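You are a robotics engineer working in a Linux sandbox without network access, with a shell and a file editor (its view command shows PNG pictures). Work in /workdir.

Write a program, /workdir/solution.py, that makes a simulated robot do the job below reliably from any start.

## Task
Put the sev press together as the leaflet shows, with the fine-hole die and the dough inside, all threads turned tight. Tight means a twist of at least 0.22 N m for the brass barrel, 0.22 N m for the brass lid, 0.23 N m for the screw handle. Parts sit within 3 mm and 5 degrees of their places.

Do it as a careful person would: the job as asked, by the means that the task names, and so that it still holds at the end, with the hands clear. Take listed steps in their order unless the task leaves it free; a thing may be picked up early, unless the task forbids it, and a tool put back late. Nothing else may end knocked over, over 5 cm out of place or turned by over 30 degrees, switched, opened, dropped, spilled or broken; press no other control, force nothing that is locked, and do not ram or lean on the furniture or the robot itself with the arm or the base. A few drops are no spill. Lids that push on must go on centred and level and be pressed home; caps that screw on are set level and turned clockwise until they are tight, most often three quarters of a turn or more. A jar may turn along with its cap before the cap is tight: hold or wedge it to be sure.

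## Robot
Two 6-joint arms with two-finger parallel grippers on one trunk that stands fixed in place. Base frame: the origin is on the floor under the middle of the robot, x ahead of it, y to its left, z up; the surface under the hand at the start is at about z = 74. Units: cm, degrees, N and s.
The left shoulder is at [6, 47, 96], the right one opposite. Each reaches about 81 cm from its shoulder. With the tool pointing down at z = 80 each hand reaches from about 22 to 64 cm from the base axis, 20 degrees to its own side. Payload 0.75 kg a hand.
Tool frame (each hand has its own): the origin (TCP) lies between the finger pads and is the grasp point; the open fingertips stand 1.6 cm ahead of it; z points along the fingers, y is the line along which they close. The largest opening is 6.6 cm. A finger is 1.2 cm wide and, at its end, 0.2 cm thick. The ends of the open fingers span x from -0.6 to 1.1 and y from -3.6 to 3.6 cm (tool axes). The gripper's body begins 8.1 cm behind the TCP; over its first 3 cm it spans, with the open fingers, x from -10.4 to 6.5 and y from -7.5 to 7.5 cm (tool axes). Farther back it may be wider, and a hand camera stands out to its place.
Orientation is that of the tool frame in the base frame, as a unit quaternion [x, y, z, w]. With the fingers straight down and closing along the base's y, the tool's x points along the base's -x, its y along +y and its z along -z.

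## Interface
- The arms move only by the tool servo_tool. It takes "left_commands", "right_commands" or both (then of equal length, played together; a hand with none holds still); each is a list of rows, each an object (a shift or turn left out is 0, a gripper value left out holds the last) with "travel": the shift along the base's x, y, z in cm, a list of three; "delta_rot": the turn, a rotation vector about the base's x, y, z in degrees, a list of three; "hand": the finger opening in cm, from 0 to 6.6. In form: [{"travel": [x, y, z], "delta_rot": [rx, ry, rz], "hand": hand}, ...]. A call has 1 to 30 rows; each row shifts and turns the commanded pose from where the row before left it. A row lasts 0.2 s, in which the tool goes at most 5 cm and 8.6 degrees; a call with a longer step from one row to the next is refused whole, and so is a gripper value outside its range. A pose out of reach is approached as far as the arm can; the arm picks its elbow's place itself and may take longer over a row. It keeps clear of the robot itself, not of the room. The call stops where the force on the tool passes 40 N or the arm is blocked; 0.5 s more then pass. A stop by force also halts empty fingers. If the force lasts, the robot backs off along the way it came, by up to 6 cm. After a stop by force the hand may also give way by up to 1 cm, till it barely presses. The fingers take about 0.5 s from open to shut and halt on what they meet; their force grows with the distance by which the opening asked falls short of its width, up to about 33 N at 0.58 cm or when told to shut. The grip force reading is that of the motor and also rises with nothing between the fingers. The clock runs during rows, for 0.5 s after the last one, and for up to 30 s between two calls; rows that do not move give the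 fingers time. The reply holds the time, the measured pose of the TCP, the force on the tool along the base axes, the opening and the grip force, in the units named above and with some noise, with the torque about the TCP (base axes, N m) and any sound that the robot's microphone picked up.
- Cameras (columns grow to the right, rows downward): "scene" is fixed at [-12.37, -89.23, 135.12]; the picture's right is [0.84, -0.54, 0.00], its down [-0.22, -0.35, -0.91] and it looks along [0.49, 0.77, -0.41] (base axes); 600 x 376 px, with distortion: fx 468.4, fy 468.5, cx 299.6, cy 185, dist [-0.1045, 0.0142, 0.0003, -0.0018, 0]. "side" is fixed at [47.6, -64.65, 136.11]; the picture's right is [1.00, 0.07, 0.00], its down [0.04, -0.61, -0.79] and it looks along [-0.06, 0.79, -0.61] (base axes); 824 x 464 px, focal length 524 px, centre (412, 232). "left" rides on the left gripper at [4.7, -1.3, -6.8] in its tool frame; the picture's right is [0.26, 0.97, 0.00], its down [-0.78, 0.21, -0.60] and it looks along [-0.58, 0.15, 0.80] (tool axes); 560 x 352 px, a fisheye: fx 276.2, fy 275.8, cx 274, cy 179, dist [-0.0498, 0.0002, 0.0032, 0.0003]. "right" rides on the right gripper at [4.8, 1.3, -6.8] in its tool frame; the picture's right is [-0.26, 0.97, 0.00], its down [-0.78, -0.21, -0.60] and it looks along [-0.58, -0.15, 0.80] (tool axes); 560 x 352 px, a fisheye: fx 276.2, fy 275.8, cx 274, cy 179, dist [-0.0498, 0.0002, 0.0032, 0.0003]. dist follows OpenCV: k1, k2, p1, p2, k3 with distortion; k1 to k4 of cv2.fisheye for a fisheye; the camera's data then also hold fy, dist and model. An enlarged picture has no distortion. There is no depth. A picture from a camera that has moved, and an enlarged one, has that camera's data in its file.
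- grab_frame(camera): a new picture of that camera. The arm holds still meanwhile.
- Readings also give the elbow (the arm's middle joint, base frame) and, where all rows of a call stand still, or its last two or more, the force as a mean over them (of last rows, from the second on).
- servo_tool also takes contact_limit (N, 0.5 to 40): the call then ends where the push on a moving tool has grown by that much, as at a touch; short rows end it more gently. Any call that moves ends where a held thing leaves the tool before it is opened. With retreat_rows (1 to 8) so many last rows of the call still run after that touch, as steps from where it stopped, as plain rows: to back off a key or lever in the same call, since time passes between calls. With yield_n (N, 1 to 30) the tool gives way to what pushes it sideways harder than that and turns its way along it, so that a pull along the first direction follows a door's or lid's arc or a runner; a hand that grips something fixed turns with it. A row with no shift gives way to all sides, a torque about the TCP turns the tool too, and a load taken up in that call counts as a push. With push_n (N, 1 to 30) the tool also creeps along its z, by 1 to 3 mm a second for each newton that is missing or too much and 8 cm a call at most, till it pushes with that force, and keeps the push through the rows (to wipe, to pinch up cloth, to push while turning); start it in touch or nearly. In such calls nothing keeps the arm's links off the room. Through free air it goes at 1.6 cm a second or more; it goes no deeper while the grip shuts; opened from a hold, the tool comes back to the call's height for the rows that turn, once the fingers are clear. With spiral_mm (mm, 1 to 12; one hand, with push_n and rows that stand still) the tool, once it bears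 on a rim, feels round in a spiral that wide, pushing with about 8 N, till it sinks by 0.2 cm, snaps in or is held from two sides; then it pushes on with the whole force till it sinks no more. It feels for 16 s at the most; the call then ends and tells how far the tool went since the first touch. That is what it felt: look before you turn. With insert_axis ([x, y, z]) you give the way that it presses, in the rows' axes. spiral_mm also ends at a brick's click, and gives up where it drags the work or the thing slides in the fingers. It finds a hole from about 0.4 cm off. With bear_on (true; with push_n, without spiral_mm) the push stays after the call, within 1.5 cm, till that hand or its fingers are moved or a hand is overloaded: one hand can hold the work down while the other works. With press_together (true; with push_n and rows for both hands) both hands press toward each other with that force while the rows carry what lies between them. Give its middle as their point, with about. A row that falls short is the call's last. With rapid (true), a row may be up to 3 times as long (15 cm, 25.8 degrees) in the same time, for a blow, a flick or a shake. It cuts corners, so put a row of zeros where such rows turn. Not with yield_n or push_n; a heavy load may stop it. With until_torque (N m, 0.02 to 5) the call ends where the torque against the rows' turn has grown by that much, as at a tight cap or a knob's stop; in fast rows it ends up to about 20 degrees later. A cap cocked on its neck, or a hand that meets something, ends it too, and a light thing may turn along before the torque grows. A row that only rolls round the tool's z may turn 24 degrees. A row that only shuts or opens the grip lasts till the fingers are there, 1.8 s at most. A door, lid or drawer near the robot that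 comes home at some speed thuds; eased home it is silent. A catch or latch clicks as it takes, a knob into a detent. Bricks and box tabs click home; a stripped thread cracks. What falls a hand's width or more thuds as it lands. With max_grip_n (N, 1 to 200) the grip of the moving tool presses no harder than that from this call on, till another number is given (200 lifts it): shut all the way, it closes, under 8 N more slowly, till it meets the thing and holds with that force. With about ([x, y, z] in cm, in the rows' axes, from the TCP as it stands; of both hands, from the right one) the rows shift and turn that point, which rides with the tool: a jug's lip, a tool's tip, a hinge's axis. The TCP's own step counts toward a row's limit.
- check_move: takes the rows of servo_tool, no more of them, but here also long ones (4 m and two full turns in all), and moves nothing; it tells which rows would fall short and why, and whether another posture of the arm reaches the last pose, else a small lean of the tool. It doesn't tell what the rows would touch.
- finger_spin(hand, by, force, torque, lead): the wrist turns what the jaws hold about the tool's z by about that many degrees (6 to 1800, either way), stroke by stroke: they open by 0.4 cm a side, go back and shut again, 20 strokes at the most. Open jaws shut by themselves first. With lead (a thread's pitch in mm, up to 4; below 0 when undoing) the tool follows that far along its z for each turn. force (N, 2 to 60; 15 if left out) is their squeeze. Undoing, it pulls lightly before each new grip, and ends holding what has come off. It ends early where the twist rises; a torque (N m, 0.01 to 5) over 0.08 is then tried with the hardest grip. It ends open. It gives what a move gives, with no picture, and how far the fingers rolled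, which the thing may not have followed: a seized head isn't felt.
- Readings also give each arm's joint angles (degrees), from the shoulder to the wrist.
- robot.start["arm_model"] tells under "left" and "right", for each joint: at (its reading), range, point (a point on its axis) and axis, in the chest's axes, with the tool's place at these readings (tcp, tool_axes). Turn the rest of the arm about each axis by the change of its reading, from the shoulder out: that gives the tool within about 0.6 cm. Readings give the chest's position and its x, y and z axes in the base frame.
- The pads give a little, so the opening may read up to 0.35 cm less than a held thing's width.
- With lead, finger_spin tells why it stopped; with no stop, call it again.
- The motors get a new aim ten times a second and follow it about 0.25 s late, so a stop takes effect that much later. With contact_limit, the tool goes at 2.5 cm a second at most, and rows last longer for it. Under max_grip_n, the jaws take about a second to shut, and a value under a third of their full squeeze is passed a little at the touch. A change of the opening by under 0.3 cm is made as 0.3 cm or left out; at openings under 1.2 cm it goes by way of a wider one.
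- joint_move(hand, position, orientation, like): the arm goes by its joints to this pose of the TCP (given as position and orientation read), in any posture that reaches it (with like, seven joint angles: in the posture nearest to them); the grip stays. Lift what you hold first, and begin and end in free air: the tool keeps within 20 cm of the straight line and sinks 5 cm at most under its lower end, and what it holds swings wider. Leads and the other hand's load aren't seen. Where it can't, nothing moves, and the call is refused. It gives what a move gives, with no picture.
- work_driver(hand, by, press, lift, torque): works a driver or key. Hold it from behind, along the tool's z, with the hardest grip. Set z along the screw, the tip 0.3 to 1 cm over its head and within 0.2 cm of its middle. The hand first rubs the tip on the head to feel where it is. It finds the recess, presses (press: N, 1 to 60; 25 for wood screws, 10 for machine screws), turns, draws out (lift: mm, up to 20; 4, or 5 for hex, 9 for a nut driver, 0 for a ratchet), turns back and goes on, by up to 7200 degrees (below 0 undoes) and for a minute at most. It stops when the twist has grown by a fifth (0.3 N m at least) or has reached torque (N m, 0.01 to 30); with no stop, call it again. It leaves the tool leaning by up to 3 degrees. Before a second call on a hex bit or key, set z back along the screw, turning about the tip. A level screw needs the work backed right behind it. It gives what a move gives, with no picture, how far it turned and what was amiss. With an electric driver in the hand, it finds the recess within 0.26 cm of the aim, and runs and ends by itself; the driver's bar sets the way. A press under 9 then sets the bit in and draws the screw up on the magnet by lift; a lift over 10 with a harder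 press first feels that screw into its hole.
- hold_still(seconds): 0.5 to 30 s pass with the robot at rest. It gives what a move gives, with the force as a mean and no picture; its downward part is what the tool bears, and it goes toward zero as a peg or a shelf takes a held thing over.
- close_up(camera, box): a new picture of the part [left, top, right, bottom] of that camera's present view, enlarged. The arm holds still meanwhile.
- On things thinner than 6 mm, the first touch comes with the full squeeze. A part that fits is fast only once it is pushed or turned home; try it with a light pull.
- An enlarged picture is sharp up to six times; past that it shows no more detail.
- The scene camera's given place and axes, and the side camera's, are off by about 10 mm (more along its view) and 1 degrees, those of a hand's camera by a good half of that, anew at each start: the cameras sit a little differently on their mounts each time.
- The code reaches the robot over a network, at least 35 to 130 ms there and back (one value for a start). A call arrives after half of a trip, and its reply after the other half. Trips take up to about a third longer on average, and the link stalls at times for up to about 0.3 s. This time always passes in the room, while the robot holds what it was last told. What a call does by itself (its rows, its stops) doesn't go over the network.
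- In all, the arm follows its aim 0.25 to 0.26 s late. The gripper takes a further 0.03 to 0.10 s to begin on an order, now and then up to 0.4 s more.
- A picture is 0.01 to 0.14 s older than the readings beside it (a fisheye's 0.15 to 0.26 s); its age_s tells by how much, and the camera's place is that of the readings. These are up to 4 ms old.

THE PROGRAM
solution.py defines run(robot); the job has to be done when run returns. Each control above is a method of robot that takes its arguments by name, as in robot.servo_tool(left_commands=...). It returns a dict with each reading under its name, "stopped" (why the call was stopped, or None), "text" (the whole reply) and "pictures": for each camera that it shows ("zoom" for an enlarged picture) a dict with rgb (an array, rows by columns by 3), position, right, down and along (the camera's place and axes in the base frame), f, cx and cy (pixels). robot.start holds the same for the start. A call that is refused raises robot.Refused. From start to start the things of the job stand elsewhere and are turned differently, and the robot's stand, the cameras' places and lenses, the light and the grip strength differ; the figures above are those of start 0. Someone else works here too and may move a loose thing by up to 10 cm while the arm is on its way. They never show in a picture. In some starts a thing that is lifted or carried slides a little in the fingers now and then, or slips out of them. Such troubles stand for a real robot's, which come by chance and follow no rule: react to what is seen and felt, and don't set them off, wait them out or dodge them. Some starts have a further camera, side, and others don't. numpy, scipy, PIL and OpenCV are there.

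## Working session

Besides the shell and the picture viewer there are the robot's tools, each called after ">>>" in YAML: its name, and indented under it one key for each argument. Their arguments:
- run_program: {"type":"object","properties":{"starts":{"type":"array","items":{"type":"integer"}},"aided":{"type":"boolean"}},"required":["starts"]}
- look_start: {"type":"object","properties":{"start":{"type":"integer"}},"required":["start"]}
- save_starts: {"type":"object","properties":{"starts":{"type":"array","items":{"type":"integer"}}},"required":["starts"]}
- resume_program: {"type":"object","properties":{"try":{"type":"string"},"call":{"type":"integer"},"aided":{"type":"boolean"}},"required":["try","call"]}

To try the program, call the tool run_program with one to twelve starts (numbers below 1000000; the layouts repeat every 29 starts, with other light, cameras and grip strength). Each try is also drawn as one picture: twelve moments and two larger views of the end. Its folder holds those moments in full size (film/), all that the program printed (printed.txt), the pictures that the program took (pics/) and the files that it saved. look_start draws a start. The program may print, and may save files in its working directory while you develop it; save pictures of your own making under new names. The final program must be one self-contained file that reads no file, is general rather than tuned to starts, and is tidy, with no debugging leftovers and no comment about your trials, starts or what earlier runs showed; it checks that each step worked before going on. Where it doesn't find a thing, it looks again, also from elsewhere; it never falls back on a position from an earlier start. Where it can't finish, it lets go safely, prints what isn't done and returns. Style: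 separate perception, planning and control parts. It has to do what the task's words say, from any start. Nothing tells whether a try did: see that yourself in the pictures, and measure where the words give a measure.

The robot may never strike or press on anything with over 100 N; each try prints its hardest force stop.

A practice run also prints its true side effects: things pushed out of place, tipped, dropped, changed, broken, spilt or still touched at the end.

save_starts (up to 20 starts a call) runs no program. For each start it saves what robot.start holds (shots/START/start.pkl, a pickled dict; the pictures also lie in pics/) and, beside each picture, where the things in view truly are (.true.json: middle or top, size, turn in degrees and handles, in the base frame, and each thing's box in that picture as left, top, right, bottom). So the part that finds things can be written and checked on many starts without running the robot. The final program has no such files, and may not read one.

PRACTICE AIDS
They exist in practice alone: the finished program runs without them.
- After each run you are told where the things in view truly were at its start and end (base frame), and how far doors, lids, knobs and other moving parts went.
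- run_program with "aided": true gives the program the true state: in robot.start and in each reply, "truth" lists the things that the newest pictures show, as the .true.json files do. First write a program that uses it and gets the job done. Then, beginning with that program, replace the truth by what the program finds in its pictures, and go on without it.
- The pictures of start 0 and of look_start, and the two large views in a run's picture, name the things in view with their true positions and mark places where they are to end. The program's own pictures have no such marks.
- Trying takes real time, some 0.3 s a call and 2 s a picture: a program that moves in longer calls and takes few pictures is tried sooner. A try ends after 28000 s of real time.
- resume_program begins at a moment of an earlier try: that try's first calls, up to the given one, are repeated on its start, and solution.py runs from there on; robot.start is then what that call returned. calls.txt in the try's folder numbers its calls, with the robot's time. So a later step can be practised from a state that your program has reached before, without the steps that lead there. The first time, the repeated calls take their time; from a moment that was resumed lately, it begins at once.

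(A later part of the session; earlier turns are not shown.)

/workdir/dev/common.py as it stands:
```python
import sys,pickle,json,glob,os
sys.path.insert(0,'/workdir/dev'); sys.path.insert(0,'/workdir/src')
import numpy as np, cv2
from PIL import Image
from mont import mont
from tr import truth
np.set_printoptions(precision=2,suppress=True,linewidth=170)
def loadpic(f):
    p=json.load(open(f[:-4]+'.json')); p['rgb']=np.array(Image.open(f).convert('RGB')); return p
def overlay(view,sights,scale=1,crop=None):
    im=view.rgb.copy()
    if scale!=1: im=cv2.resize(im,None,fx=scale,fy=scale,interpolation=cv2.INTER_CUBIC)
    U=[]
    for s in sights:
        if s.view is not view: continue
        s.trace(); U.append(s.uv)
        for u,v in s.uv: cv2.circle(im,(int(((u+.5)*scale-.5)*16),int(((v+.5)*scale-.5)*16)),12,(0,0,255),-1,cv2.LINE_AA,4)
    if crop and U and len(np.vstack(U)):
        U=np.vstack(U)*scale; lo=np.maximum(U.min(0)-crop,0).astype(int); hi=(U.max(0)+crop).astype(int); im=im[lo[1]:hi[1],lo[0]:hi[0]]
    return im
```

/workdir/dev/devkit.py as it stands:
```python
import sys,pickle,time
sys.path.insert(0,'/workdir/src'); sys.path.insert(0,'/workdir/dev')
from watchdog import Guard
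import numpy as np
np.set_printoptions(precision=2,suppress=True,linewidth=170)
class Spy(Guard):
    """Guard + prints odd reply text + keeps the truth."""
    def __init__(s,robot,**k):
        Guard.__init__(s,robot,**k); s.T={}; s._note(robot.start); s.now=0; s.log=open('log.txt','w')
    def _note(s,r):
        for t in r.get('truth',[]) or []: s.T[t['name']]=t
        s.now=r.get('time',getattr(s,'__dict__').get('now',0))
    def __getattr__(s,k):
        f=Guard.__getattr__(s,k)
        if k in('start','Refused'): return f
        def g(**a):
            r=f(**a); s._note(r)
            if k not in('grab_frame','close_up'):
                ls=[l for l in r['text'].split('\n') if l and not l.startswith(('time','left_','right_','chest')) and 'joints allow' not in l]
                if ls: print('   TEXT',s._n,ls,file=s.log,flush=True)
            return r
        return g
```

```bash
cd /workdir && cat solution.py && cat dev/devjob.py && cat dev/build.py && cat dev/stub.sh && cat src/HEAD.txt
```

```text
import sys
sys.path.insert(0,"/workdir/dev")
from devjob import *
def run(robot): full(robot)
"""dev harness round the Job: truth notes, checkpoints"""
from devkit import *
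from h_task import *
from common import overlay
from PIL import Image
import glob,os
N={'stand':'press stand','die board':'die board','barrel board':'barrel board','dish':'catch dish','yoke':'brass yoke','die':'fine-hole die','barrel':'brass barrel','dough':'dough roll','piston':'brass piston','lid':'brass lid','handle':'screw handle','star die':'star die'}
def fmt(v): return f'{v:.2f}' if isinstance(v,(float,np.floating)) else str(v)
def attach(job,robot,pics=True):
    for a in job.arms.values(): a.robot=robot
    def rel(name):
        t,S=robot.T.get(N[name]),robot.T.get('press stand')
        if not t or not S: return None
        return np.array(t['centre'])-[*S['centre'][:2],74],t
    def note(tag,name=None,grasp=None,view=None,**k):
        views=k.pop('views',None)
        if 'dump' in k: pickle.dump(k.pop('dump'),open(f'dump{robot._n:04d}.pkl','wb'))
        if views:
            pickle.dump(([(v.calibration is job.arms['left'].calibration,v.reading,v.rgb,v.focal,v.middle,v.dist) for v in views],{h:a.calibration for h,a in job.arms.items()},job.scene,dict(robot.T)),open(f'views{robot._n:04d}.pkl','wb'))
        sc=job.scene; o=f'{robot._n} {tag} '+' '.join(f'{a}={fmt(b)}' for a,b in k.items())
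        name=name or (grasp.name if grasp else None)
        if name:
            p=grasp.pose if grasp else sc.place(name); r=rel(name); H=np.ptp(KINDS[name].shape.corners[:,2])
            mine=carry(p,H/2*Z)-sc.place('stand')[:3,3]; o+=f' {name} at {mine} tilt {angle(p[:3,2],Z):.1f}'
            if r and view is not None:
                o+=f" | err {mine-r[0]} truetilt {r[1]['tilt']}"
                if name in('yoke','handle'): o+=f" yawerr {wrap(bearing(p[:3,0])-bearing(sc.place('stand')[:3,0])-r[1]['yaw']+robot.T['press stand']['yaw'],180):.1f}"
            if grasp and tag=='held':
                d=grasp.place@grasp.hold.tool; o+=f' inhand {carry(d,grasp.hold.pinch)-grasp.hold.pinch} {turn_vector(d)}'
            if view is not None and pics and tag not in('held','screwed','inspect'):
                S=[Sight(view,KINDS[name].shape,Estimate(p))]
                if tag!='check' and 'stand' in sc.things: S.append(Sight(view,sc.press(),Estimate(sc.place('stand')),[(KINDS[name].shape,Estimate(p))]))
                Image.fromarray(overlay(view,S,2)).save(f'ov{robot._n:04d}_{tag}_{name}.jpg',quality=90)
        print(o,file=robot.log,flush=True)
    job.note=note; job.rel=rel
    import g_control
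    if not hasattr(g_control.Arm,'_look'): g_control.Arm._look=g_control.Arm.look
    def look(arm):
        v=arm._look(); G=job.grasp
        with open('looks.pkl','ab') as F: pickle.dump(dict(call=robot._n,side=arm.side,reading=arm.reading,opening=arm.opening,scene=job.scene,grasp=G and (G.name,G.place,G.hold),T=robot.T,off=arm.calibration.offset),F)
        return v
    g_control.Arm.look=look
def save(job,robot,tag):
    keep=(job.note,job.rel); job.note=job.rel=None
    for a in job.arms.values(): a.robot=None
    pickle.dump((job,robot._n,robot.T),open(f'ck_{tag}.pkl','wb')); print('CK',tag,'call',robot._n,'t',robot.now,file=robot.log,flush=True)
    for a in job.arms.values(): a.robot=robot
    job.note,job.rel=keep
def load(robot,run,tag):
    job,n,T=pickle.load(open(f'/workdir/runs/{run}/ck_{tag}.pkl','rb')); robot._n=n; T.update(robot.T); robot.T.update(T); attach(job,robot)
    for a in job.arms.values():
        a._note_drift(); a.short=False; a.shut=getattr(a,'shut',False)
    return job
def true_rel(job,robot,arm,name):
    arm.look(); r=job.rel(name); print('   TRUE',name,r[0],'tilt',r[1]['tilt'],'yaw',r[1]['yaw'],'z',r[1]['foot_top_z'],'stand',robot.T['press stand']['centre'],robot.T['press stand']['yaw'],flush=True)

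def found_report(job,robot):
    sc=job.scene; out=[]
    for n in (*PARTS,'star die','die board','barrel board','leaflet'):
        if n not in sc.things: out.append(f'{n}:MISSING'); continue
        if n not in PARTS or N[n] not in robot.T: continue
        p=sc.place(n); r,t=job.rel(n); e=carry(p,np.ptp(KINDS[n].shape.corners[:,2])/2*Z)-sc.place('stand')[:3,3]-r
        out.append(f"{n[:3]}:{sc.scores[n]:.2f}/{norm(e):.1f}/{angle(p[:3,2],Z)-t['tilt']:.0f}")
    print('FOUND',*out,file=robot.log,flush=True)
def full(robot,resume=None,total=4000,upto=None):
    """the whole job with checkpoints and a short summary"""
    import builtins,traceback,h_task
    robot=Spy(robot,total=total,calls=5000)
    def pr(*a,**k): builtins.print(robot._n,*a,flush=True); builtins.print(robot._n,'PRINT',*a,file=robot.log,flush=True)
    h_task.print=pr
    job=load(robot,*resume) if resume else Job(robot); attach(job,robot)
    cls=type(job); inst,surv=cls.install,cls.survey
    def install(self,name):
        if name in self.done: return
        save(self,robot,name)
        if name==upto: raise GiveUp('upto')
        inst(self,name)
    def survey(self):
        if 'stand' not in self.scene.things: surv(self); found_report(self,robot)
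    cls.install,cls.survey=install,survey
    if resume:
        sr=cls.search; cls.search=lambda self,name: None if name in self.done else sr(self,name)
    try: job.run()
    except Exception: traceback.print_exc(file=sys.stdout)
"""concatenate src/ into one file: build.py [out]"""
import glob,sys,re
out=sys.argv[1] if len(sys.argv)>1 else '/workdir/solution.py'
head=open('/workdir/src/HEAD.txt').read()
parts=[''.join(l for l in open(f) if not l.rstrip().endswith('# DEV')).strip('\n') for f in sorted(glob.glob('/workdir/src/[a-h]_*.py'))]
s=head+'\n'+'\n\n\n'.join(parts)+'\n'
compile(s,out,'exec'); open(out,'w').write(s); print(out,len(s.split('\n')),'lines')
#!/bin/sh
# stub.sh ["args"]
printf 'import sys\nsys.path.insert(0,"/workdir/dev")\nfrom devjob import *\ndef run(robot): full(robot%s)\n' "$1" > /workdir/solution.py
"""Puts the sev press together: dish, yoke, fine-hole die, barrel, dough, piston, lid and handle.

Perception  fits models of the things to the edges in the hand cameras' pictures, and learns each arm's errors from them.
Planning    chooses the hand, the hold, the route, and the strokes that turn a thread.
Control     moves an arm's true joints against their sag and friction.
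The job     brings each part to the press, looks that it is in its place, and screws it tight.
"""
```

```bash
cd /workdir && cat src/e_scene.py
```

```text
from d_vision import *  # DEV

# ======================================================================================
# Perception, part 2: finding the things, and keeping track of where they are.
# ======================================================================================

CELL = 0.5
FLAT = ('stand', 'die board', 'barrel board')
VIEW_SPREAD = [0.06] * 3 + [0.12] * 3
WELL_SEEN = 0.4    # the agreement from which a loose thing counts as seen


def square(centre, half):
    """A grid of points on the table."""
    steps = [np.arange(-round(h / CELL), round(h / CELL) + 1) * CELL for h in np.broadcast_to(half, 2)]
    return np.stack(np.meshgrid(*steps, indexing='ij'), -1) + np.asarray(centre)[:2]


class Evidence:
    """How many of the views show each stuff at the points of some levels over the ground."""

    def __init__(self, views, ground, floor, levels):
        self.ground, self.floor, self.levels = ground, floor, levels
        points = np.stack([np.dstack([ground, floor + level]) for level in levels]).astype(np.float32)
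        votes = np.zeros((len(STUFFS) + 1,) + points.shape[:-1], np.float32)
        for view in views:
            rays = points - view.eye.pose[:3, 3]
            distance = np.linalg.norm(rays, axis=-1)
            weight = (30 / np.maximum(distance, 25)) ** 2 * (rays[..., 2] < -0.4 * distance)
            stuff = sample(view.stuffs, view.project(points), cv2.INTER_NEAREST)[..., 0]
            for index in range(1, len(votes)):
                votes[index] += weight * (stuff == index)
        self.seen = votes.sum(0)
        self.share = dict(zip(STUFFS, votes[1:] / (self.seen + 0.1)))

    def match(self, kind, rest):
        """How well the thing, resting so, explains the stuffs if it stands at each point of the ground."""
        reach = np.linalg.norm(carry(rest, kind.shape.corners)[:, :2], axis=1).max()
        ground = square((0, 0), reach + 1)
        tops = np.nan_to_num(kind.shape.heights(rest, ground), nan=-9)
        bottom = np.fmin.reduce(kind.shape.heights(rest, ground, -1))
        stuff = np.array([solid.stuff for solid in kind.shape.solids])[tops.argmax(0)]
        bodies = [ndimage.binary_fill_holes((tops.max(0) > level - 0.35) & (bottom < level + 0.35)) for level in self.levels]
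        rings = [ndimage.binary_dilation(body, iterations=3) & ~body for body in bodies]
        stuff = stuff[tuple(ndimage.distance_transform_edt(tops.max(0) < -8, return_distances=False, return_indices=True))]
        score = np.zeros(self.floor.shape, np.float32)
        for level, (body, ring) in enumerate(zip(bodies, rings)):
            for name in set(stuff[body]):
                kernel = (stuff == name) * (body / np.sum(bodies) - 0.8 * ring / np.sum(rings))
                score += cv2.filter2D(self.share[name][level], -1, kernel.astype(np.float32), borderType=cv2.BORDER_CONSTANT)
        return score

    def candidates(self, kind, count, yaws=None):
        """The likeliest resting poses of a thing, with their scores."""
        found = []
        for rest, period in kind.rests:
            turns = yaws if yaws is not None else np.arange(0, max(period, 1), 12)
            scores = np.array([self.match(kind, upright((0, 0, 0), yaw) @ rest) for yaw in turns])
            best = scores.max(0)
            peaks = np.argwhere((best == ndimage.maximum_filter(best, 9)) & (best > 0.15))
            for i, j in sorted(peaks, key=lambda peak: -best[tuple(peak)])[:count]:
                place = upright((*self.ground[i, j], self.floor[i, j]), turns[scores[:, i, j].argmax()])
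                found.append((float(best[i, j]), place, rest, period))
        return sorted(found, key=lambda one: -one[0])[:count]


def best_views(views, point, count):
    """The views that show the point most closely."""
    near = point + np.array([(0, 0, 0), (2, 0, 0), (-2, 0, 0), (0, 2, 0), (0, -2, 0)])
    worth = [view.shows(view.project(near)).mean() / norm(view.eye.pose[:3, 3] - point) for view in views]
    return [views[i] for i in np.argsort(worth)[::-1][:count] if worth[i] > 1 / 90]


def right_stuff(views, shape, place, in_front):
    """The share of the thing's top that shows in its own stuff."""
    corners = carry(place, shape.corners)
    ground = square(corners.mean(0), np.ptp(corners, axis=0)[:2] / 2).reshape(-1, 2)
    tops = np.nan_to_num(shape.heights(place, ground), nan=0)
    on = tops.max(0) > 0
    points = np.c_[ground, tops.max(0)][on]
    wanted = np.array([STUFFS.index(solid.stuff) + 1 for solid in shape.solids])[tops.argmax(0)[on]]
    right = seen = 0
    for view in views:
        stuff = sample(view.stuffs, view.project(points), cv2.INTER_NEAREST)[:, 0]
        for other, estimate in in_front:
            back = inverse(estimate.pose)
            stuff[other.hides(carry(back, view.eye.pose[:3, 3]), carry(back, points), 1.0)] = 0
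        right, seen = right + (stuff == wanted).sum(), seen + (stuff > 0).sum()
    return right / max(seen, 0.2 * len(points))


def perforation(views, place):
    """How speckled the outer part of a die's floor is against its middle: high for fine holes, low for a star."""
    steps = np.arange(-2.0, 2.01, 0.04)
    grid = np.stack(np.meshgrid(steps, steps), -1)
    radius = np.linalg.norm(grid, axis=-1)
    floor = carry(place, np.dstack([grid, np.full(radius.shape, 0.2)]))
    outer = inner = 1e-9
    for view in views:
        eye, uv = carry(inverse(place), view.eye.pose[:3, 3]), view.project(floor)
        clear = view.shows(uv) & (np.linalg.norm(grid + (eye[:2] - grid) * 1.2 / (eye[2] - 0.2), axis=-1) < 2.1)
        light = np.log(sample(view.rgb, uv).astype(np.float32) + 10)
        blobs = [cv2.GaussianBlur(light, (0, 0), fine) - cv2.GaussianBlur(light, (0, 0), 2.5 * fine) for fine in (2, 6)]
        ring, middle = clear & (radius > 1.1) & (radius < 1.75), clear & (radius < 0.9)
        if ring.sum() > 800 and middle.sum() > 1000:
            outer += np.median(np.linalg.norm(blobs[0], axis=-1)[ring])
            inner += np.linalg.norm(blobs[1], axis=-1)[middle].mean()
    return outer / inner


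class Scene:
    """Where the things are. Parts that sit in the press are kept as poses in the stand's frame."""

    def __init__(self):
        self.things = {}
        self.seated = {}
        self.scores = {}  # DEV

    def place(self, name):
        return self.things['stand'].pose @ self.seated[name] if name in self.seated else self.things[name].pose

    def shapes(self, but=()):
        """The shape and pose of all that is known."""
        return [(KINDS[name].shape, self.place(name)) for name in (*self.things, *self.seated) if name not in but]

    def press(self, but=()):
        """The stand and what sits in it, as one shape."""
        parts = [Moved(solid, place) for name, place in self.seated.items() if name not in but for solid in KINDS[name].shape.solids]
        return Shape(*STAND.solids, *parts)

    def near(self, point, but=(), reach=16.0):
        """The things that may hide what is at this point."""
        return [(shape, Estimate(place)) for shape, place in self.shapes((*but, 'leaflet'))
                if norm((place[:3, 3] - point)[:2]) < reach + np.abs(shape.corners[:, :2]).max() - 6]

    def floor(self, ground):
        """The height of the table, or of the flat thing on it."""
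        floor = np.full(ground.shape[:-1], TABLE)
        for name in FLAT:
            if name in self.things:
                floor[np.isfinite(KINDS[name].shape.heights(self.place(name), ground)[0])] = TABLE + 1
        return floor

    def on_table(self, points):
        """Whether these points lie safely on the table, which reaches at least some way past the boards."""
        corners = np.vstack([carry(self.place(name), KINDS[name].shape.corners) for name in FLAT if name in self.things])
        return bool(((points > corners.min(0)[:2] - 5) & (points < corners.max(0)[:2] + 5)).all())

    def refine(self, name, place, views, spread, reach=8.0):
        """Fit a guess at a thing to the views. Gives its estimate and how well that agrees with them."""
        kind = KINDS[name]
        estimate = Estimate(place, spread, kind.middle)
        in_front = self.near(estimate.centre, [name])
        sights = [Sight(view, kind.shape, estimate, in_front) for view in views]
        if not sights:
            return estimate, 0.0
        fit(sights, reach)
        return estimate, agreement(sights) * min(1.0, right_stuff(views, kind.shape, estimate.pose, in_front) / 0.7)

    def calibrate(self, views, around):
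        """Learn the arms' errors from views of the stand, then find the boards and refine on all three."""
        seen = []
        for view in views:
            ground = square(around, 20)
            found = Evidence([view], ground, np.full(ground.shape[:2], TABLE), (0.9,)).candidates(KINDS['stand'], 1)
            if found and found[0][0] > 0.35:
                place, eye = found[0][1], view.eye.pose
                view.eye = Estimate(eye, [1.5] * 3 + [3.5] * 3, carry(inverse(eye), place[:3, 3]))
                sight = Sight(view, STAND, Estimate(place))
                fit([sight], 16)
                if agreement([sight]) > 0.5:
                    seen.append((view, place))
        if any(sum(view.calibration is calibration for view, _ in seen) < 3 for calibration in {v.calibration for v in views}):
            return False
        stand = self.things['stand'] = Estimate(seen[0][1], [5, 5, 0.02, 0.02, 0.02, 10])
        for view, place in seen:
            half_turn = upright((0, 0, 0), 180 * (place[:3, 0] @ stand.pose[:3, 0] < 0))
            view.eye = Estimate(stand.pose @ half_turn @ inverse(place) @ view.eye.pose, VIEW_SPREAD)
        fit([Sight(view, STAND, stand) for view, _ in seen], 3, calibrate=True)
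        for view in views:
            view.eye = Estimate(view.calibration.camera(view.reading), VIEW_SPREAD)
        self.find_furniture(views)
        in_front = [(KINDS[name].shape, self.things[name]) for name in FLAT if name in self.things]
        fit([Sight(view, shape, estimate, in_front) for view in views for shape, estimate in in_front], 8, calibrate=True)
        for view in views:
            view.eye = Estimate(view.eye.pose)
        return True

    def find_furniture(self, views):
        stand = self.place('stand')[:3, 3]
        for name, offset, levels in (('die board', (0, 25, 0), (0.9,)), ('barrel board', (0, -25, 0), (0.9,)),
                                     ('leaflet', (20, 0, 0), (1, 3, 6, 9))):
            ground = square(stand + offset, (32, 36))
            evidence = Evidence(views, ground, np.full(ground.shape[:2], TABLE), levels)
            best = 0.3
            for _, place, rest, _ in evidence.candidates(KINDS[name], 3, np.arange(-110, -69, 4)):
                if norm((place[:3, 3] - stand - offset)[:2]) < 16:
                    estimate, score = self.refine(name, place @ rest, views, [3, 3, 0.02, 0.02, 0.02, 5], 16)
                    if score > best:
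                        best, self.things[name] = score, estimate

    def find(self, names, views, centre, half):
        """Search the views for these loose things. Those that are found are noted; gives their names."""
        for name in names:
            self.things.pop(name, None)
        ground = square(centre, half)
        evidence = Evidence(views, ground, self.floor(ground), (0.4, 1.2, 2.2, 3.4, 5.0))
        guesses = []
        for name in names:
            for _, place, rest, period in evidence.candidates(KINDS[name], 6):
                near = best_views(views, place[:3, 3] + 1.5 * Z, 6)
                for flip in (0, 180) if name == 'barrel' and period else (0,):
                    guess = place @ upright((0, 0, 0), flip) @ rest
                    estimate, score = self.refine(name, guess, near, [0.7, 0.7, 0.5, 8, 8, 8], 10)
                    guesses.append((score, name, estimate, near))
        dies = []
        for score, name, estimate, near in sorted(guesses, key=lambda guess: -guess[0]):
            if name in self.things or score < 0.15 or self._overlaps(name, estimate.pose, dies):
                continue
            spread = [1, 1, 0.7, 12, 12, 15]
            estimate, score = self.polish(name, estimate.pose, near, spread, 12, flips=name == 'barrel')
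            if score < 0.38:
                continue
            if KINDS[name] is KINDS['die']:
                dies.append(estimate.pose)
                name = 'die' if perforation(near, estimate.pose) > 0.24 else 'star die'
                if name in self.things or name in self.seated:
                    continue
            self.things[name] = self.settled(name, estimate, near)
            self.scores[name] = score  # DEV
        return [name for name in names if name in self.things]

    def _overlaps(self, name, place, others):
        middle = carry(place, KINDS[name].middle)
        known = [carry(self.place(n), KINDS[n].middle) for n in self.things if n not in (*FLAT, 'leaflet')]
        return any(norm((middle - point)[:2]) < 3.0 for point in known + [other[:3, 3] for other in others])

    def polish(self, name, place, views, spread, tries, flips=False):
        """Refine from several guesses, since the edges of shiny brass have many false fits."""
        chance = np.random.default_rng(0)
        best, top = self.refine(name, place, views, spread)
        for attempt in range(tries):
            nudge = chance.normal(size=6) * spread * 0.6
            guess = shifted(turned(best.pose, nudge[3:], best.centre), nudge[:3])
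            if flips and attempt % 3 == 2:
                guess = turned(best.pose, 180 * Z + nudge[3:] / 3, best.centre)
            estimate, score = self.refine(name, guess, views, spread)
            if score > top:
                best, top = estimate, score
        return best, top

    def settled(self, name, estimate, views):
        """A thing that is about in one of its rests on level ground is quite so, and touches that ground."""
        kind, place = KINDS[name], estimate.pose
        ups = np.array([place[:3, :3] @ turn(spin * Z) @ rest[2, :3]
                        for rest, _ in kind.rests for spin in range(0, 360, 2 if kind.is_round else 180)])
        level = turned(place, swing(ups[ups[:, 2].argmax()], Z), carry(place, kind.middle))
        skin = carry(level, kind.shape.skin)
        floor = self.floor(skin[skin[:, 2] < skin[:, 2].min() + 0.2, :2])
        drop = skin[:, 2].min() - round(floor.mean())
        if np.abs(skin[:, 2] - drop - carry(place, kind.shape.skin)[:, 2]).max() > (0.4 if np.ptp(floor) else 1.0):
            return estimate
        lean = 0.1 if abs(level[2, 2]) > 0.99 else 1.5
        prior = Estimate(shifted(level, -drop * Z), [0.3, 0.3, 0.05, lean, lean, 3], kind.middle)
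        return fit_near(views, kind.shape, prior, (4, 8) * 2, self.near(prior.centre, [name]), 0.5)[0]

    def check(self, name, view):
        """Bring a loose thing's place up to date from a close view. Gives how well it is seen about there."""
        kind = KINDS[name]
        prior = Estimate(self.place(name), [0.5, 0.5, 0.15, 3, 3, 3], kind.middle)
        in_front = self.near(prior.centre, [name])
        estimate, score = fit_near([view], kind.shape, prior, (8, 16) * 8, in_front)
        if score < 0.5:
            wide, better = fit_near([view], kind.shape, Estimate(prior.pose, [1.2, 1.2, 0.4, 7, 7, 9], kind.middle), (16, 32) * 20, in_front)
            if better > max(0.5, score + 0.08):
                estimate, score = wide, better
        if score > WELL_SEEN:
            self.things[name] = self.settled(name, estimate, [view])
        return score

    def sight_press(self, view, held=(), but=('handle',)):
        """Bring the stand's place up to date from a view. Tells whether the press is seen about where it should be.
        Held things, and the parts that are left out, only hide it."""
        place, press = self.place('stand'), self.press(but)
        guess = upright((*place[:2, 3], TABLE), bearing(place[:3, 0]))
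        in_front = [*held, *((KINDS[name].shape, Estimate(self.place(name))) for name in but if name in self.seated)]
        stand, score = fit_near([view], press, Estimate(guess, [0.3, 0.3, 0.08, 0.15, 0.15, 1.5], 8 * Z), (6,), in_front)
        if score < 0.55:
            prior = Estimate(guess, [0.9, 0.9, 0.12, 0.2, 0.2, 2.5], 8 * Z)
            wide, better = fit_near([view], press, prior, (24, 12) * (5 if score > 0.42 else 25), in_front, enough=0.6)
            if better > score + 0.04:
                stand, score = wide, better
        self.scores['stand'] = score  # DEV
        if score > 0.33:
            self.things['stand'] = stand
        return score > 0.33

    def sight_handle(self, view, play):
        """Bring up to date how the handle points in the lid, and, within the play, where they stand.
        Gives by how much it is turned from where it was thought to be, or None if it isn't seen."""
        place = self.place('handle')
        shape = Shape(*HANDLE.solids, Moved(LID.solids[0], inverse(place) @ self.place('lid')))
        for wide, spin, tries in ((play, 18, 15), (2.2 * play, 15, 60), (play, 60, 40)):
            rough, _ = fit_near([view], shape, Estimate(place, [wide, wide, 0.2, 0.3, 0.3, spin], BAR_Z * Z), (12, 24, 32) * tries, enough=0.6)
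            estimate, score = fit_near([view], shape, Estimate(rough.pose, [play / 2, play / 2, 0.15, 0.3, 0.3, 4], BAR_Z * Z), (8, 12) * 3)
            if score > 0.48:
                break
        self.scores['bar'] = score  # DEV
        if score < WELL_SEEN:
            return None
        spin = wrap(bearing((inverse(place) @ estimate.pose)[:3, 0]), 180)
        self.seated['handle'] = self.seated['handle'] @ upright((0, 0, 0), spin)
        self.things['stand'] = Estimate(shifted(self.place('stand'), (estimate.centre - carry(place, BAR_Z * Z)) * [1, 1, 0]))
        return spin

    def find_press(self, views):
        """Find the stand again, whether or not it has been moved. Tells whether it was found."""
        before, press = self.place('stand'), self.press(['handle'])
        ground = square(before[:3, 3], 22)
        found = Evidence(views, ground, np.full(ground.shape[:2], TABLE), (0.9,)).candidates(KINDS['stand'], 3)
        best, top = None, 0.4
        for guess in [before] + [place for _, place, _, _ in found]:
            stand = Estimate(guess @ upright((0, 0, 0), 180 * (guess[:3, 0] @ before[:3, 0] < 0)), [1.5, 1.5, 0.08, 0.15, 0.15, 8])
            sights = [Sight(view, press, stand) for view in views]
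            fit(sights, 16)
            if agreement(sights) > top:
                best, top = stand, agreement(sights)
        if best:
            self.things['stand'] = best
        return bool(best)

    def anchor(self, name, view):
        """Set a view of a part in the press into the stand's frame, by the rest of the press. Tells whether that shows."""
        if not self.sight_press(view, but=(name,)):
            return False
        stand = self.things['stand']
        if name == 'handle':
            self.sight_handle(view, 0.2)
        self.things['stand'], view.eye = stand, Estimate(inverse(stand.pose) @ view.eye.pose)
        return True

    def sight_seated(self, name, views, play):
        """Where anchored views show a part that was left in the press: just at its seat, unless some pose within
        the play is seen much better. None if it isn't seen."""
        kind, seat, press = KINDS[name], self.seated[name], [(self.press([name]), Estimate(STANDING))]
        _, plain = fit_near(views, kind.shape, Estimate(seat, [0.05, 0.05, 0.07, 0.4, 0.4, 2], kind.middle), (4, 6) * 2, press)
        free, score = fit_near(views, kind.shape, Estimate(seat, play, kind.middle), (8, 16) * 8, press)
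        if max(plain, score) < 0.45:
            wide, better = fit_near(views, kind.shape, Estimate(seat, np.multiply(play, (4, 4, 2, 3, 3, 7)), kind.middle), (16, 32) * 30, press)
            if better > score + 0.08:
                free, score = wide, better
        self.scores[name] = (round(float(plain), 2), round(float(score), 2))  # DEV
        if plain > max(WELL_SEEN, 0.88 * score):
            return seat
        return free.pose if score > WELL_SEEN else None

    def dough_inside(self, view):
        """Whether the barrel's mouth shows dough at the height where its top should be, in an anchored view."""
        grid = square((0, 0), 1.5).reshape(-1, 2)
        top = carry(self.seated['dough'], np.c_[grid, np.full(len(grid), 5.6)])
        back = inverse(self.seated['barrel'])
        top = top[~BARREL.hides(carry(back, view.eye.pose[:3, 3]), carry(back, top))]
        stuff = sample(view.stuffs, view.project(top), cv2.INTER_NEAREST)
        self.scores['dough'] = (len(top), int((stuff == STUFFS.index('dough') + 1).sum()), int((stuff > 0).sum()))  # DEV
        return (stuff == STUFFS.index('dough') + 1).sum() > max(3, 0.4 * (stuff > 0).sum())

    def sight_held(self, name, view, in_hand, pinch):
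        """Where a held part sits in the hand, or None if that can't be seen.
        Between the pads it can slide, swing about their line, and spin about its own axis."""
        tool = view.tool

        def attempt(guess, reaches, scatter=1.0):
            spin = np.r_[0, 0, 0, guess[:3, 2]]
            spread = np.diag(np.square([0.25, 0.08, 0.25, 1.5, 5, 1.5])) + 6 ** 2 * np.outer(spin, spin)
            prior = Estimate(tool @ guess, spread, carry(inverse(guess), pinch), tool[:3, :3])
            held, score = fit_near([view], KINDS[name].shape, prior, reaches, scatter=scatter)
            return score, inverse(tool) @ held.pose

        found = [attempt(in_hand, (8, 16) * 12)]
        if found[0][0] < 0.42:
            swung = [attempt(turned(in_hand, swing * Y, pinch), (16,) * 3, 2.0) for swing in range(-100, 101, 5)]
            score, place = attempt(max(swung + found, key=lambda one: one[0])[1], (12,) * 12)
            found.append((score - 0.06, place))
        score, place = max(found, key=lambda one: one[0])
        self.scores['held'] = score  # DEV
        return place if score > 0.22 else None
```

>>> run_program:
  starts: [8,1,3,7,11,12]
  aided: true

```text
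start 8: the program ran to its end; ended at 1115 s after 618 calls; force stops 0; side effects: none; picture: runs/038_start8/film.png
truly, at the start (base frame, cm): press stand middle [47.3, 12.3, 77.2], turned -121.0 degrees; catch dish middle [42.1, 42.8, 76.3], turned -85.0 degrees; brass yoke middle [54.5, 37.1, 76.2], turned 91.0 degrees; fine-hole die middle [40.3, 28.5, 75.7], turned 15.0 degrees; dough roll middle [28.3, 13.3, 76.8], turned -154.0 degrees; brass piston middle [41.7, -7.4, 76.7], turned -91.0 degrees; brass barrel middle [63.3, -14.0, 77.0], turned 7.0 degrees; brass lid middle [40.8, -16.9, 77.0], turned -91.0 degrees; screw handle middle [29.1, -19.7, 75.5], turned -119.0 degrees; barrel board middle [42.1, -12.4, 76.1], turned -91.0 degrees; star die middle [31.5, 34.4, 75.7], turned -85.0 degrees; die board middle [42.9, 39.4, 74.5], turned -85.0 degrees; leaflet middle [72.5, 16.8, 87.3], turned -86.0 degrees
truly, at the end (base frame, cm): press stand middle [47.3, 12.3, 77.2], turned -121.0 degrees; catch dish middle [47.4, 12.2, 76.5], turned 64.0 degrees; brass yoke middle [47.3, 12.3, 79.6], turned -121.0 degrees; fine-hole die middle [47.3, 12.3, 81.0], turned 134.0 degrees; dough roll middle [47.5, 12.3, 83.3], turned -114.0 degrees; brass piston middle [47.2, 12.2, 87.8], turned -98.0 degrees; brass barrel middle [47.3, 12.3, 83.9], turned -141.0 degrees; brass lid middle [47.3, 12.3, 89.2], turned 172.0 degrees; screw handle middle [47.3, 12.3, 93.6], turned 150.0 degrees; napkin middle [40.6, -47.9, 75.5], its own corners [[43.2, -45.4, 74.0], [47.6, -51.4, 75.9], [42.0, -61.0, 74.1], [29.5, -38.9, 74.1]], 38% lying open; star die middle [31.5, 34.4, 75.7], turned -85.0 degrees; die board middle [42.9, 39.4, 74.5], turned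 -85.0 degrees
444 Trying again: there is no way to take the handle.
618 The press is put together.

start 1: the program ran to its end; ended at 1701 s after 956 calls; force stops 0; side effects: none; picture: runs/038_start1/film.png
truly, at the start (base frame, cm): press stand middle [50.7, -5.9, 77.2], turned -95.0 degrees; catch dish middle [45.9, 21.4, 76.3], turned -87.0 degrees; brass yoke middle [57.6, 18.4, 76.2], turned -87.0 degrees; fine-hole die middle [47.3, 11.0, 75.7], turned 177.0 degrees; dough roll middle [47.1, -46.1, 76.8], turned 21.0 degrees; brass piston middle [47.0, -27.0, 76.7], turned -90.0 degrees; brass barrel middle [56.3, -23.8, 78.0], turned 31.0 degrees; brass lid middle [46.3, -36.5, 77.0], turned -90.0 degrees; screw handle middle [33.9, -15.3, 75.2], turned 41.0 degrees; star die middle [35.0, 13.4, 75.7], turned -87.0 degrees; barrel board middle [47.5, -32.0, 76.1], turned -90.0 degrees; die board middle [46.6, 17.9, 74.5], turned -87.0 degrees
truly, at the end (base frame, cm): press stand middle [50.7, -5.9, 77.2], turned -95.0 degrees; catch dish middle [50.7, -5.8, 76.5], turned -24.0 degrees; brass yoke middle [50.7, -5.9, 79.6], turned -95.0 degrees; dough roll middle [50.5, -5.9, 83.3], turned -90.0 degrees; brass piston middle [50.6, -5.9, 87.8], turned 135.0 degrees; brass barrel middle [50.7, -5.9, 83.9], turned 179.0 degrees; brass lid middle [50.7, -5.9, 89.2], turned 148.0 degrees; screw handle middle [50.7, -5.9, 93.6], turned 171.0 degrees; barrel board middle [47.5, -32.0, 76.1], turned -90.0 degrees; napkin middle [45.6, -67.9, 75.5], its own corners [[48.2, -65.4, 74.0], [52.6, -71.4, 75.9], [47.0, -81.0, 74.1], [34.5, -58.9, 74.1]], 38% lying open; star die middle [35.0, 13.4, 75.7], turned -87.0 degrees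; die board middle [46.6, 17.9, 74.5], turned -87.0 degrees
truly, parts that move: brown carton back bottom flap turns from 90 (shut) to 0 (open) degrees: 0 at the start, 0 to 0 on the way, 0 at the end
956 The press is put together.

start 3: the program ran to its end; ended at 74 s after 44 calls; force stops 0; side effects: none; picture: runs/038_start3/film.png
truly, at the start (base frame, cm): press stand middle [48.5, 8.0, 77.2], turned -90.0 degrees; catch dish middle [47.2, 36.9, 76.3], turned -93.0 degrees; brass yoke middle [65.0, 40.0, 76.0], turned -154.0 degrees; fine-hole die middle [42.4, 23.1, 75.7], turned 66.0 degrees; dough roll middle [34.6, -23.6, 77.8], turned -24.0 degrees; brass piston middle [47.0, -12.0, 76.7], turned -90.0 degrees; brass barrel middle [31.7, -2.4, 77.0], turned 172.0 degrees; brass lid middle [46.3, -21.5, 77.0], turned -90.0 degrees; screw handle middle [36.2, 7.7, 75.2], turned -18.0 degrees; barrel board middle [47.5, -17.0, 76.1], turned -90.0 degrees; star die middle [35.5, 30.0, 75.7], turned -93.0 degrees; die board middle [47.5, 33.4, 74.5], turned -93.0 degrees
truly, at the end (base frame, cm): press stand middle [48.5, 8.0, 77.2], turned -90.0 degrees; catch dish middle [47.2, 36.9, 76.3], turned -93.0 degrees; brass yoke middle [65.0, 40.0, 76.0], turned -154.0 degrees; fine-hole die middle [42.4, 23.1, 75.7], turned 66.0 degrees; dough roll middle [34.6, -23.6, 77.8], turned -24.0 degrees; brass piston middle [47.0, -12.0, 76.7], turned -90.0 degrees; brass barrel middle [31.7, -2.4, 77.0], turned 172.0 degrees; brass lid middle [46.3, -21.5, 77.0], turned -90.0 degrees; screw handle middle [36.2, 7.7, 75.2], turned -18.0 degrees; barrel board middle [47.5, -17.0, 76.1], turned -90.0 degrees; star die middle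 [35.5, 30.0, 75.7], turned -93.0 degrees; die board middle [47.5, 33.4, 74.5], turned -93.0 degrees
Traceback (most recent call last):
  File "/workdir/dev/devjob.py", line 83, in full
    try: job.run()
         ~~~~~~~^^
  File "/workdir/src/h_task.py", line 520, in run
    self.search(name)
    ~~~~~~~~~~~^^^^^^
  File "/workdir/src/h_task.py", line 165, in search
    points = [self.last_seen[name][:2]] * (name in self.last_seen)
              ~~~~~~~~~~~~~~^^^^^^
KeyError: 'barrel'

start 7: the program ran to its end; ended at 1161 s after 637 calls; force stops 0; side effects: none; picture: runs/038_start7/film.png
truly, at the start (base frame, cm): press stand middle [39.4, 5.5, 77.2], turned -84.0 degrees; catch dish middle [38.0, 32.5, 76.3], turned -90.0 degrees; brass yoke middle [55.7, 35.3, 75.9], turned -68.0 degrees; fine-hole die middle [26.0, 6.2, 74.7], turned 124.0 degrees; dough roll middle [38.7, -33.8, 76.8], turned 28.0 degrees; brass piston middle [37.0, -17.0, 76.7], turned -90.0 degrees; brass barrel middle [60.2, -31.3, 77.0], turned 0.0 degrees; brass lid middle [36.3, -26.5, 77.0], turned -90.0 degrees; screw handle middle [50.2, -16.5, 76.2], turned -120.0 degrees; barrel board middle [37.5, -22.0, 76.1], turned -90.0 degrees; star die middle [26.7, 25.0, 75.7], turned -90.0 degrees; napkin middle [35.6, -57.9, 75.5], its own corners [[38.2, -55.4, 74.0], [42.6, -61.4, 75.9], [37.0, -71.0, 74.1], [24.5, -48.9, 74.1]], 38% lying open; die board middle [38.5, 29.0, 74.5], turned -90.0 degrees; leaflet middle [69.7, 1.7, 87.3], turned -81.0 degrees
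truly, at the end (base frame, cm): press stand middle [39.4, 5.5, 77.2], turned -84.0 degrees; catch dish middle [39.3, 5.4, 76.5], turned 79.0 degrees; brass yoke middle [39.4, 5.6, 79.6], turned -84.0 degrees; fine-hole die middle [39.4, 5.6, 81.0], turned -174.0 degrees; dough roll middle [39.3, 5.9, 83.3], turned -132.0 degrees; brass piston middle [39.3, 5.6, 87.8], turned 127.0 degrees; brass barrel middle [39.4, 5.6, 83.9], turned 99.0 degrees; brass lid middle [39.4, 5.6, 89.2], turned 121.0 degrees; screw handle middle [39.4, 5.6, 93.6], turned -178.0 degrees; napkin middle [35.6, -57.9, 75.5], its own corners [[38.2, -55.4, 74.0], [42.6, -61.4, 75.9], [37.0, -71.0, 74.1], [24.5, -48.9, 74.1]], 38% lying open; die board middle [38.5, 29.0, 74.5], turned -90.0 degrees; star die middle [26.7, 25.0, 75.7], turned -90.0 degrees; barrel board middle [37.5, -22.0, 76.1], turned -90.0 degrees
58 Trying again: the dish left the fingers.
637 The press is put together.

start 11: the program ran to its end; ended at 1236 s after 670 calls; force stops 0; side effects: none; picture: runs/038_start11/film.png
truly, at the start (base frame, cm): press stand middle [37.8, 5.9, 77.2], turned -89.0 degrees; catch dish middle [38.2, 37.7, 76.3], turned -90.0 degrees; brass yoke middle [49.7, 34.3, 76.2], turned -90.0 degrees; fine-hole die middle [27.8, 21.2, 75.2], turned 55.0 degrees; dough roll middle [22.1, -2.1, 76.8], turned -59.0 degrees; brass piston middle [37.0, -12.0, 76.7], turned -90.0 degrees; brass barrel middle [50.6, 0.9, 77.0], turned 75.0 degrees; brass lid middle [36.3, -21.5, 77.0], turned -90.0 degrees; screw handle middle [51.9, -19.5, 76.2], turned -56.0 degrees; die board middle [38.7, 34.2, 74.5], turned -90.0 degrees; star die middle [26.9, 30.2, 75.7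], turned -90.0 degrees; leaflet middle [68.5, 6.0, 87.3], turned -90.0 degrees; barrel board middle [37.5, -17.0, 76.1], turned -90.0 degrees
truly, at the end (base frame, cm): press stand middle [37.8, 6.0, 77.2], turned -89.0 degrees; catch dish middle [37.8, 5.9, 76.5], turned 71.0 degrees; brass yoke middle [37.8, 6.0, 79.6], turned 91.0 degrees; fine-hole die middle [37.7, 6.0, 81.0], turned 73.0 degrees; dough roll middle [37.7, 5.8, 83.3], turned -175.0 degrees; brass piston middle [37.8, 6.0, 87.8], turned -30.0 degrees; brass barrel middle [37.8, 6.0, 83.9], turned 77.0 degrees; brass lid middle [37.8, 6.0, 89.2], turned 132.0 degrees; screw handle middle [37.8, 6.0, 93.6], turned 171.0 degrees; napkin middle [35.6, -52.9, 75.5], its own corners [[38.2, -50.4, 74.0], [42.6, -56.4, 75.9], [37.0, -66.0, 74.1], [24.5, -43.9, 74.1]], 38% lying open; star die middle [26.9, 30.2, 75.7], turned -90.0 degrees; die board middle [38.7, 34.2, 74.5], turned -90.0 degrees; barrel board middle [37.5, -17.0, 76.1], turned -90.0 degrees
48 Trying again: the dish is not where it was.
113 Trying again: the dish is not where it was.
670 The press is put together.

start 12: the program ran to its end; ended at 1624 s after 931 calls; force stops 0; side effects: none; picture: runs/038_start12/film.png
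truly, at the start (base frame, cm): press stand middle [43.6, 0.1, 77.2], turned -83.0 degrees; catch dish middle [41.1, 27.8, 76.3], turned -95.0 degrees; brass yoke middle [52.3, 23.3, 76.2], turned -95.0 degrees; fine-hole die middle [28.8, 37.5, 75.4], turned -174.0 degrees; dough roll middle [26.4, -14.4, 76.8], turned -11.0 degrees; brass piston middle [42.0, -22.0, 76.7], turned -90.0 degrees; brass barrel middle [50.5, -14.4, 77.0], turned 102.0 degrees; brass lid middle [41.3, -31.5, 77.0], turned -90.0 degrees; screw handle middle [30.4, -33.6, 75.6], turned -74.0 degrees; star die middle [29.2, 21.3, 75.7], turned -95.0 degrees; die board middle [41.3, 24.2, 74.5], turned -95.0 degrees; barrel board middle [42.5, -27.0, 76.1], turned -90.0 degrees
truly, at the end (base frame, cm): press stand middle [43.6, 0.1, 77.2], turned -83.0 degrees; catch dish middle [43.7, 0.2, 76.5], turned 137.0 degrees; brass yoke middle [43.6, 0.2, 79.6], turned -83.0 degrees; fine-hole die middle [43.7, 0.2, 81.0], turned 65.0 degrees; dough roll middle [43.6, 0.4, 83.3], turned 143.0 degrees; brass piston middle [43.5, 0.2, 87.8], turned 147.0 degrees; brass barrel middle [43.6, 0.2, 83.9], turned -139.0 degrees; brass lid middle [43.6, 0.2, 89.2], turned 85.0 degrees; screw handle middle [43.6, 0.2, 93.6], turned -176.0 degrees; napkin middle [40.7, -62.9, 75.5], its own corners [[43.2, -60.4, 74.0], [47.6, -66.4, 75.9], [42.0, -76.0, 74.1], [29.5, -53.9, 74.1]], 38% lying open; star die middle [29.2, 21.3, 75.7], turned -95.0 degrees; barrel board middle [42.5, -27.0, 76.1], turned -90.0 degrees; die board middle [41.3, 24.2, 74.5], turned -95.0 degrees
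602 Trying again: the handle left the fingers.
931 The press is put together.
```

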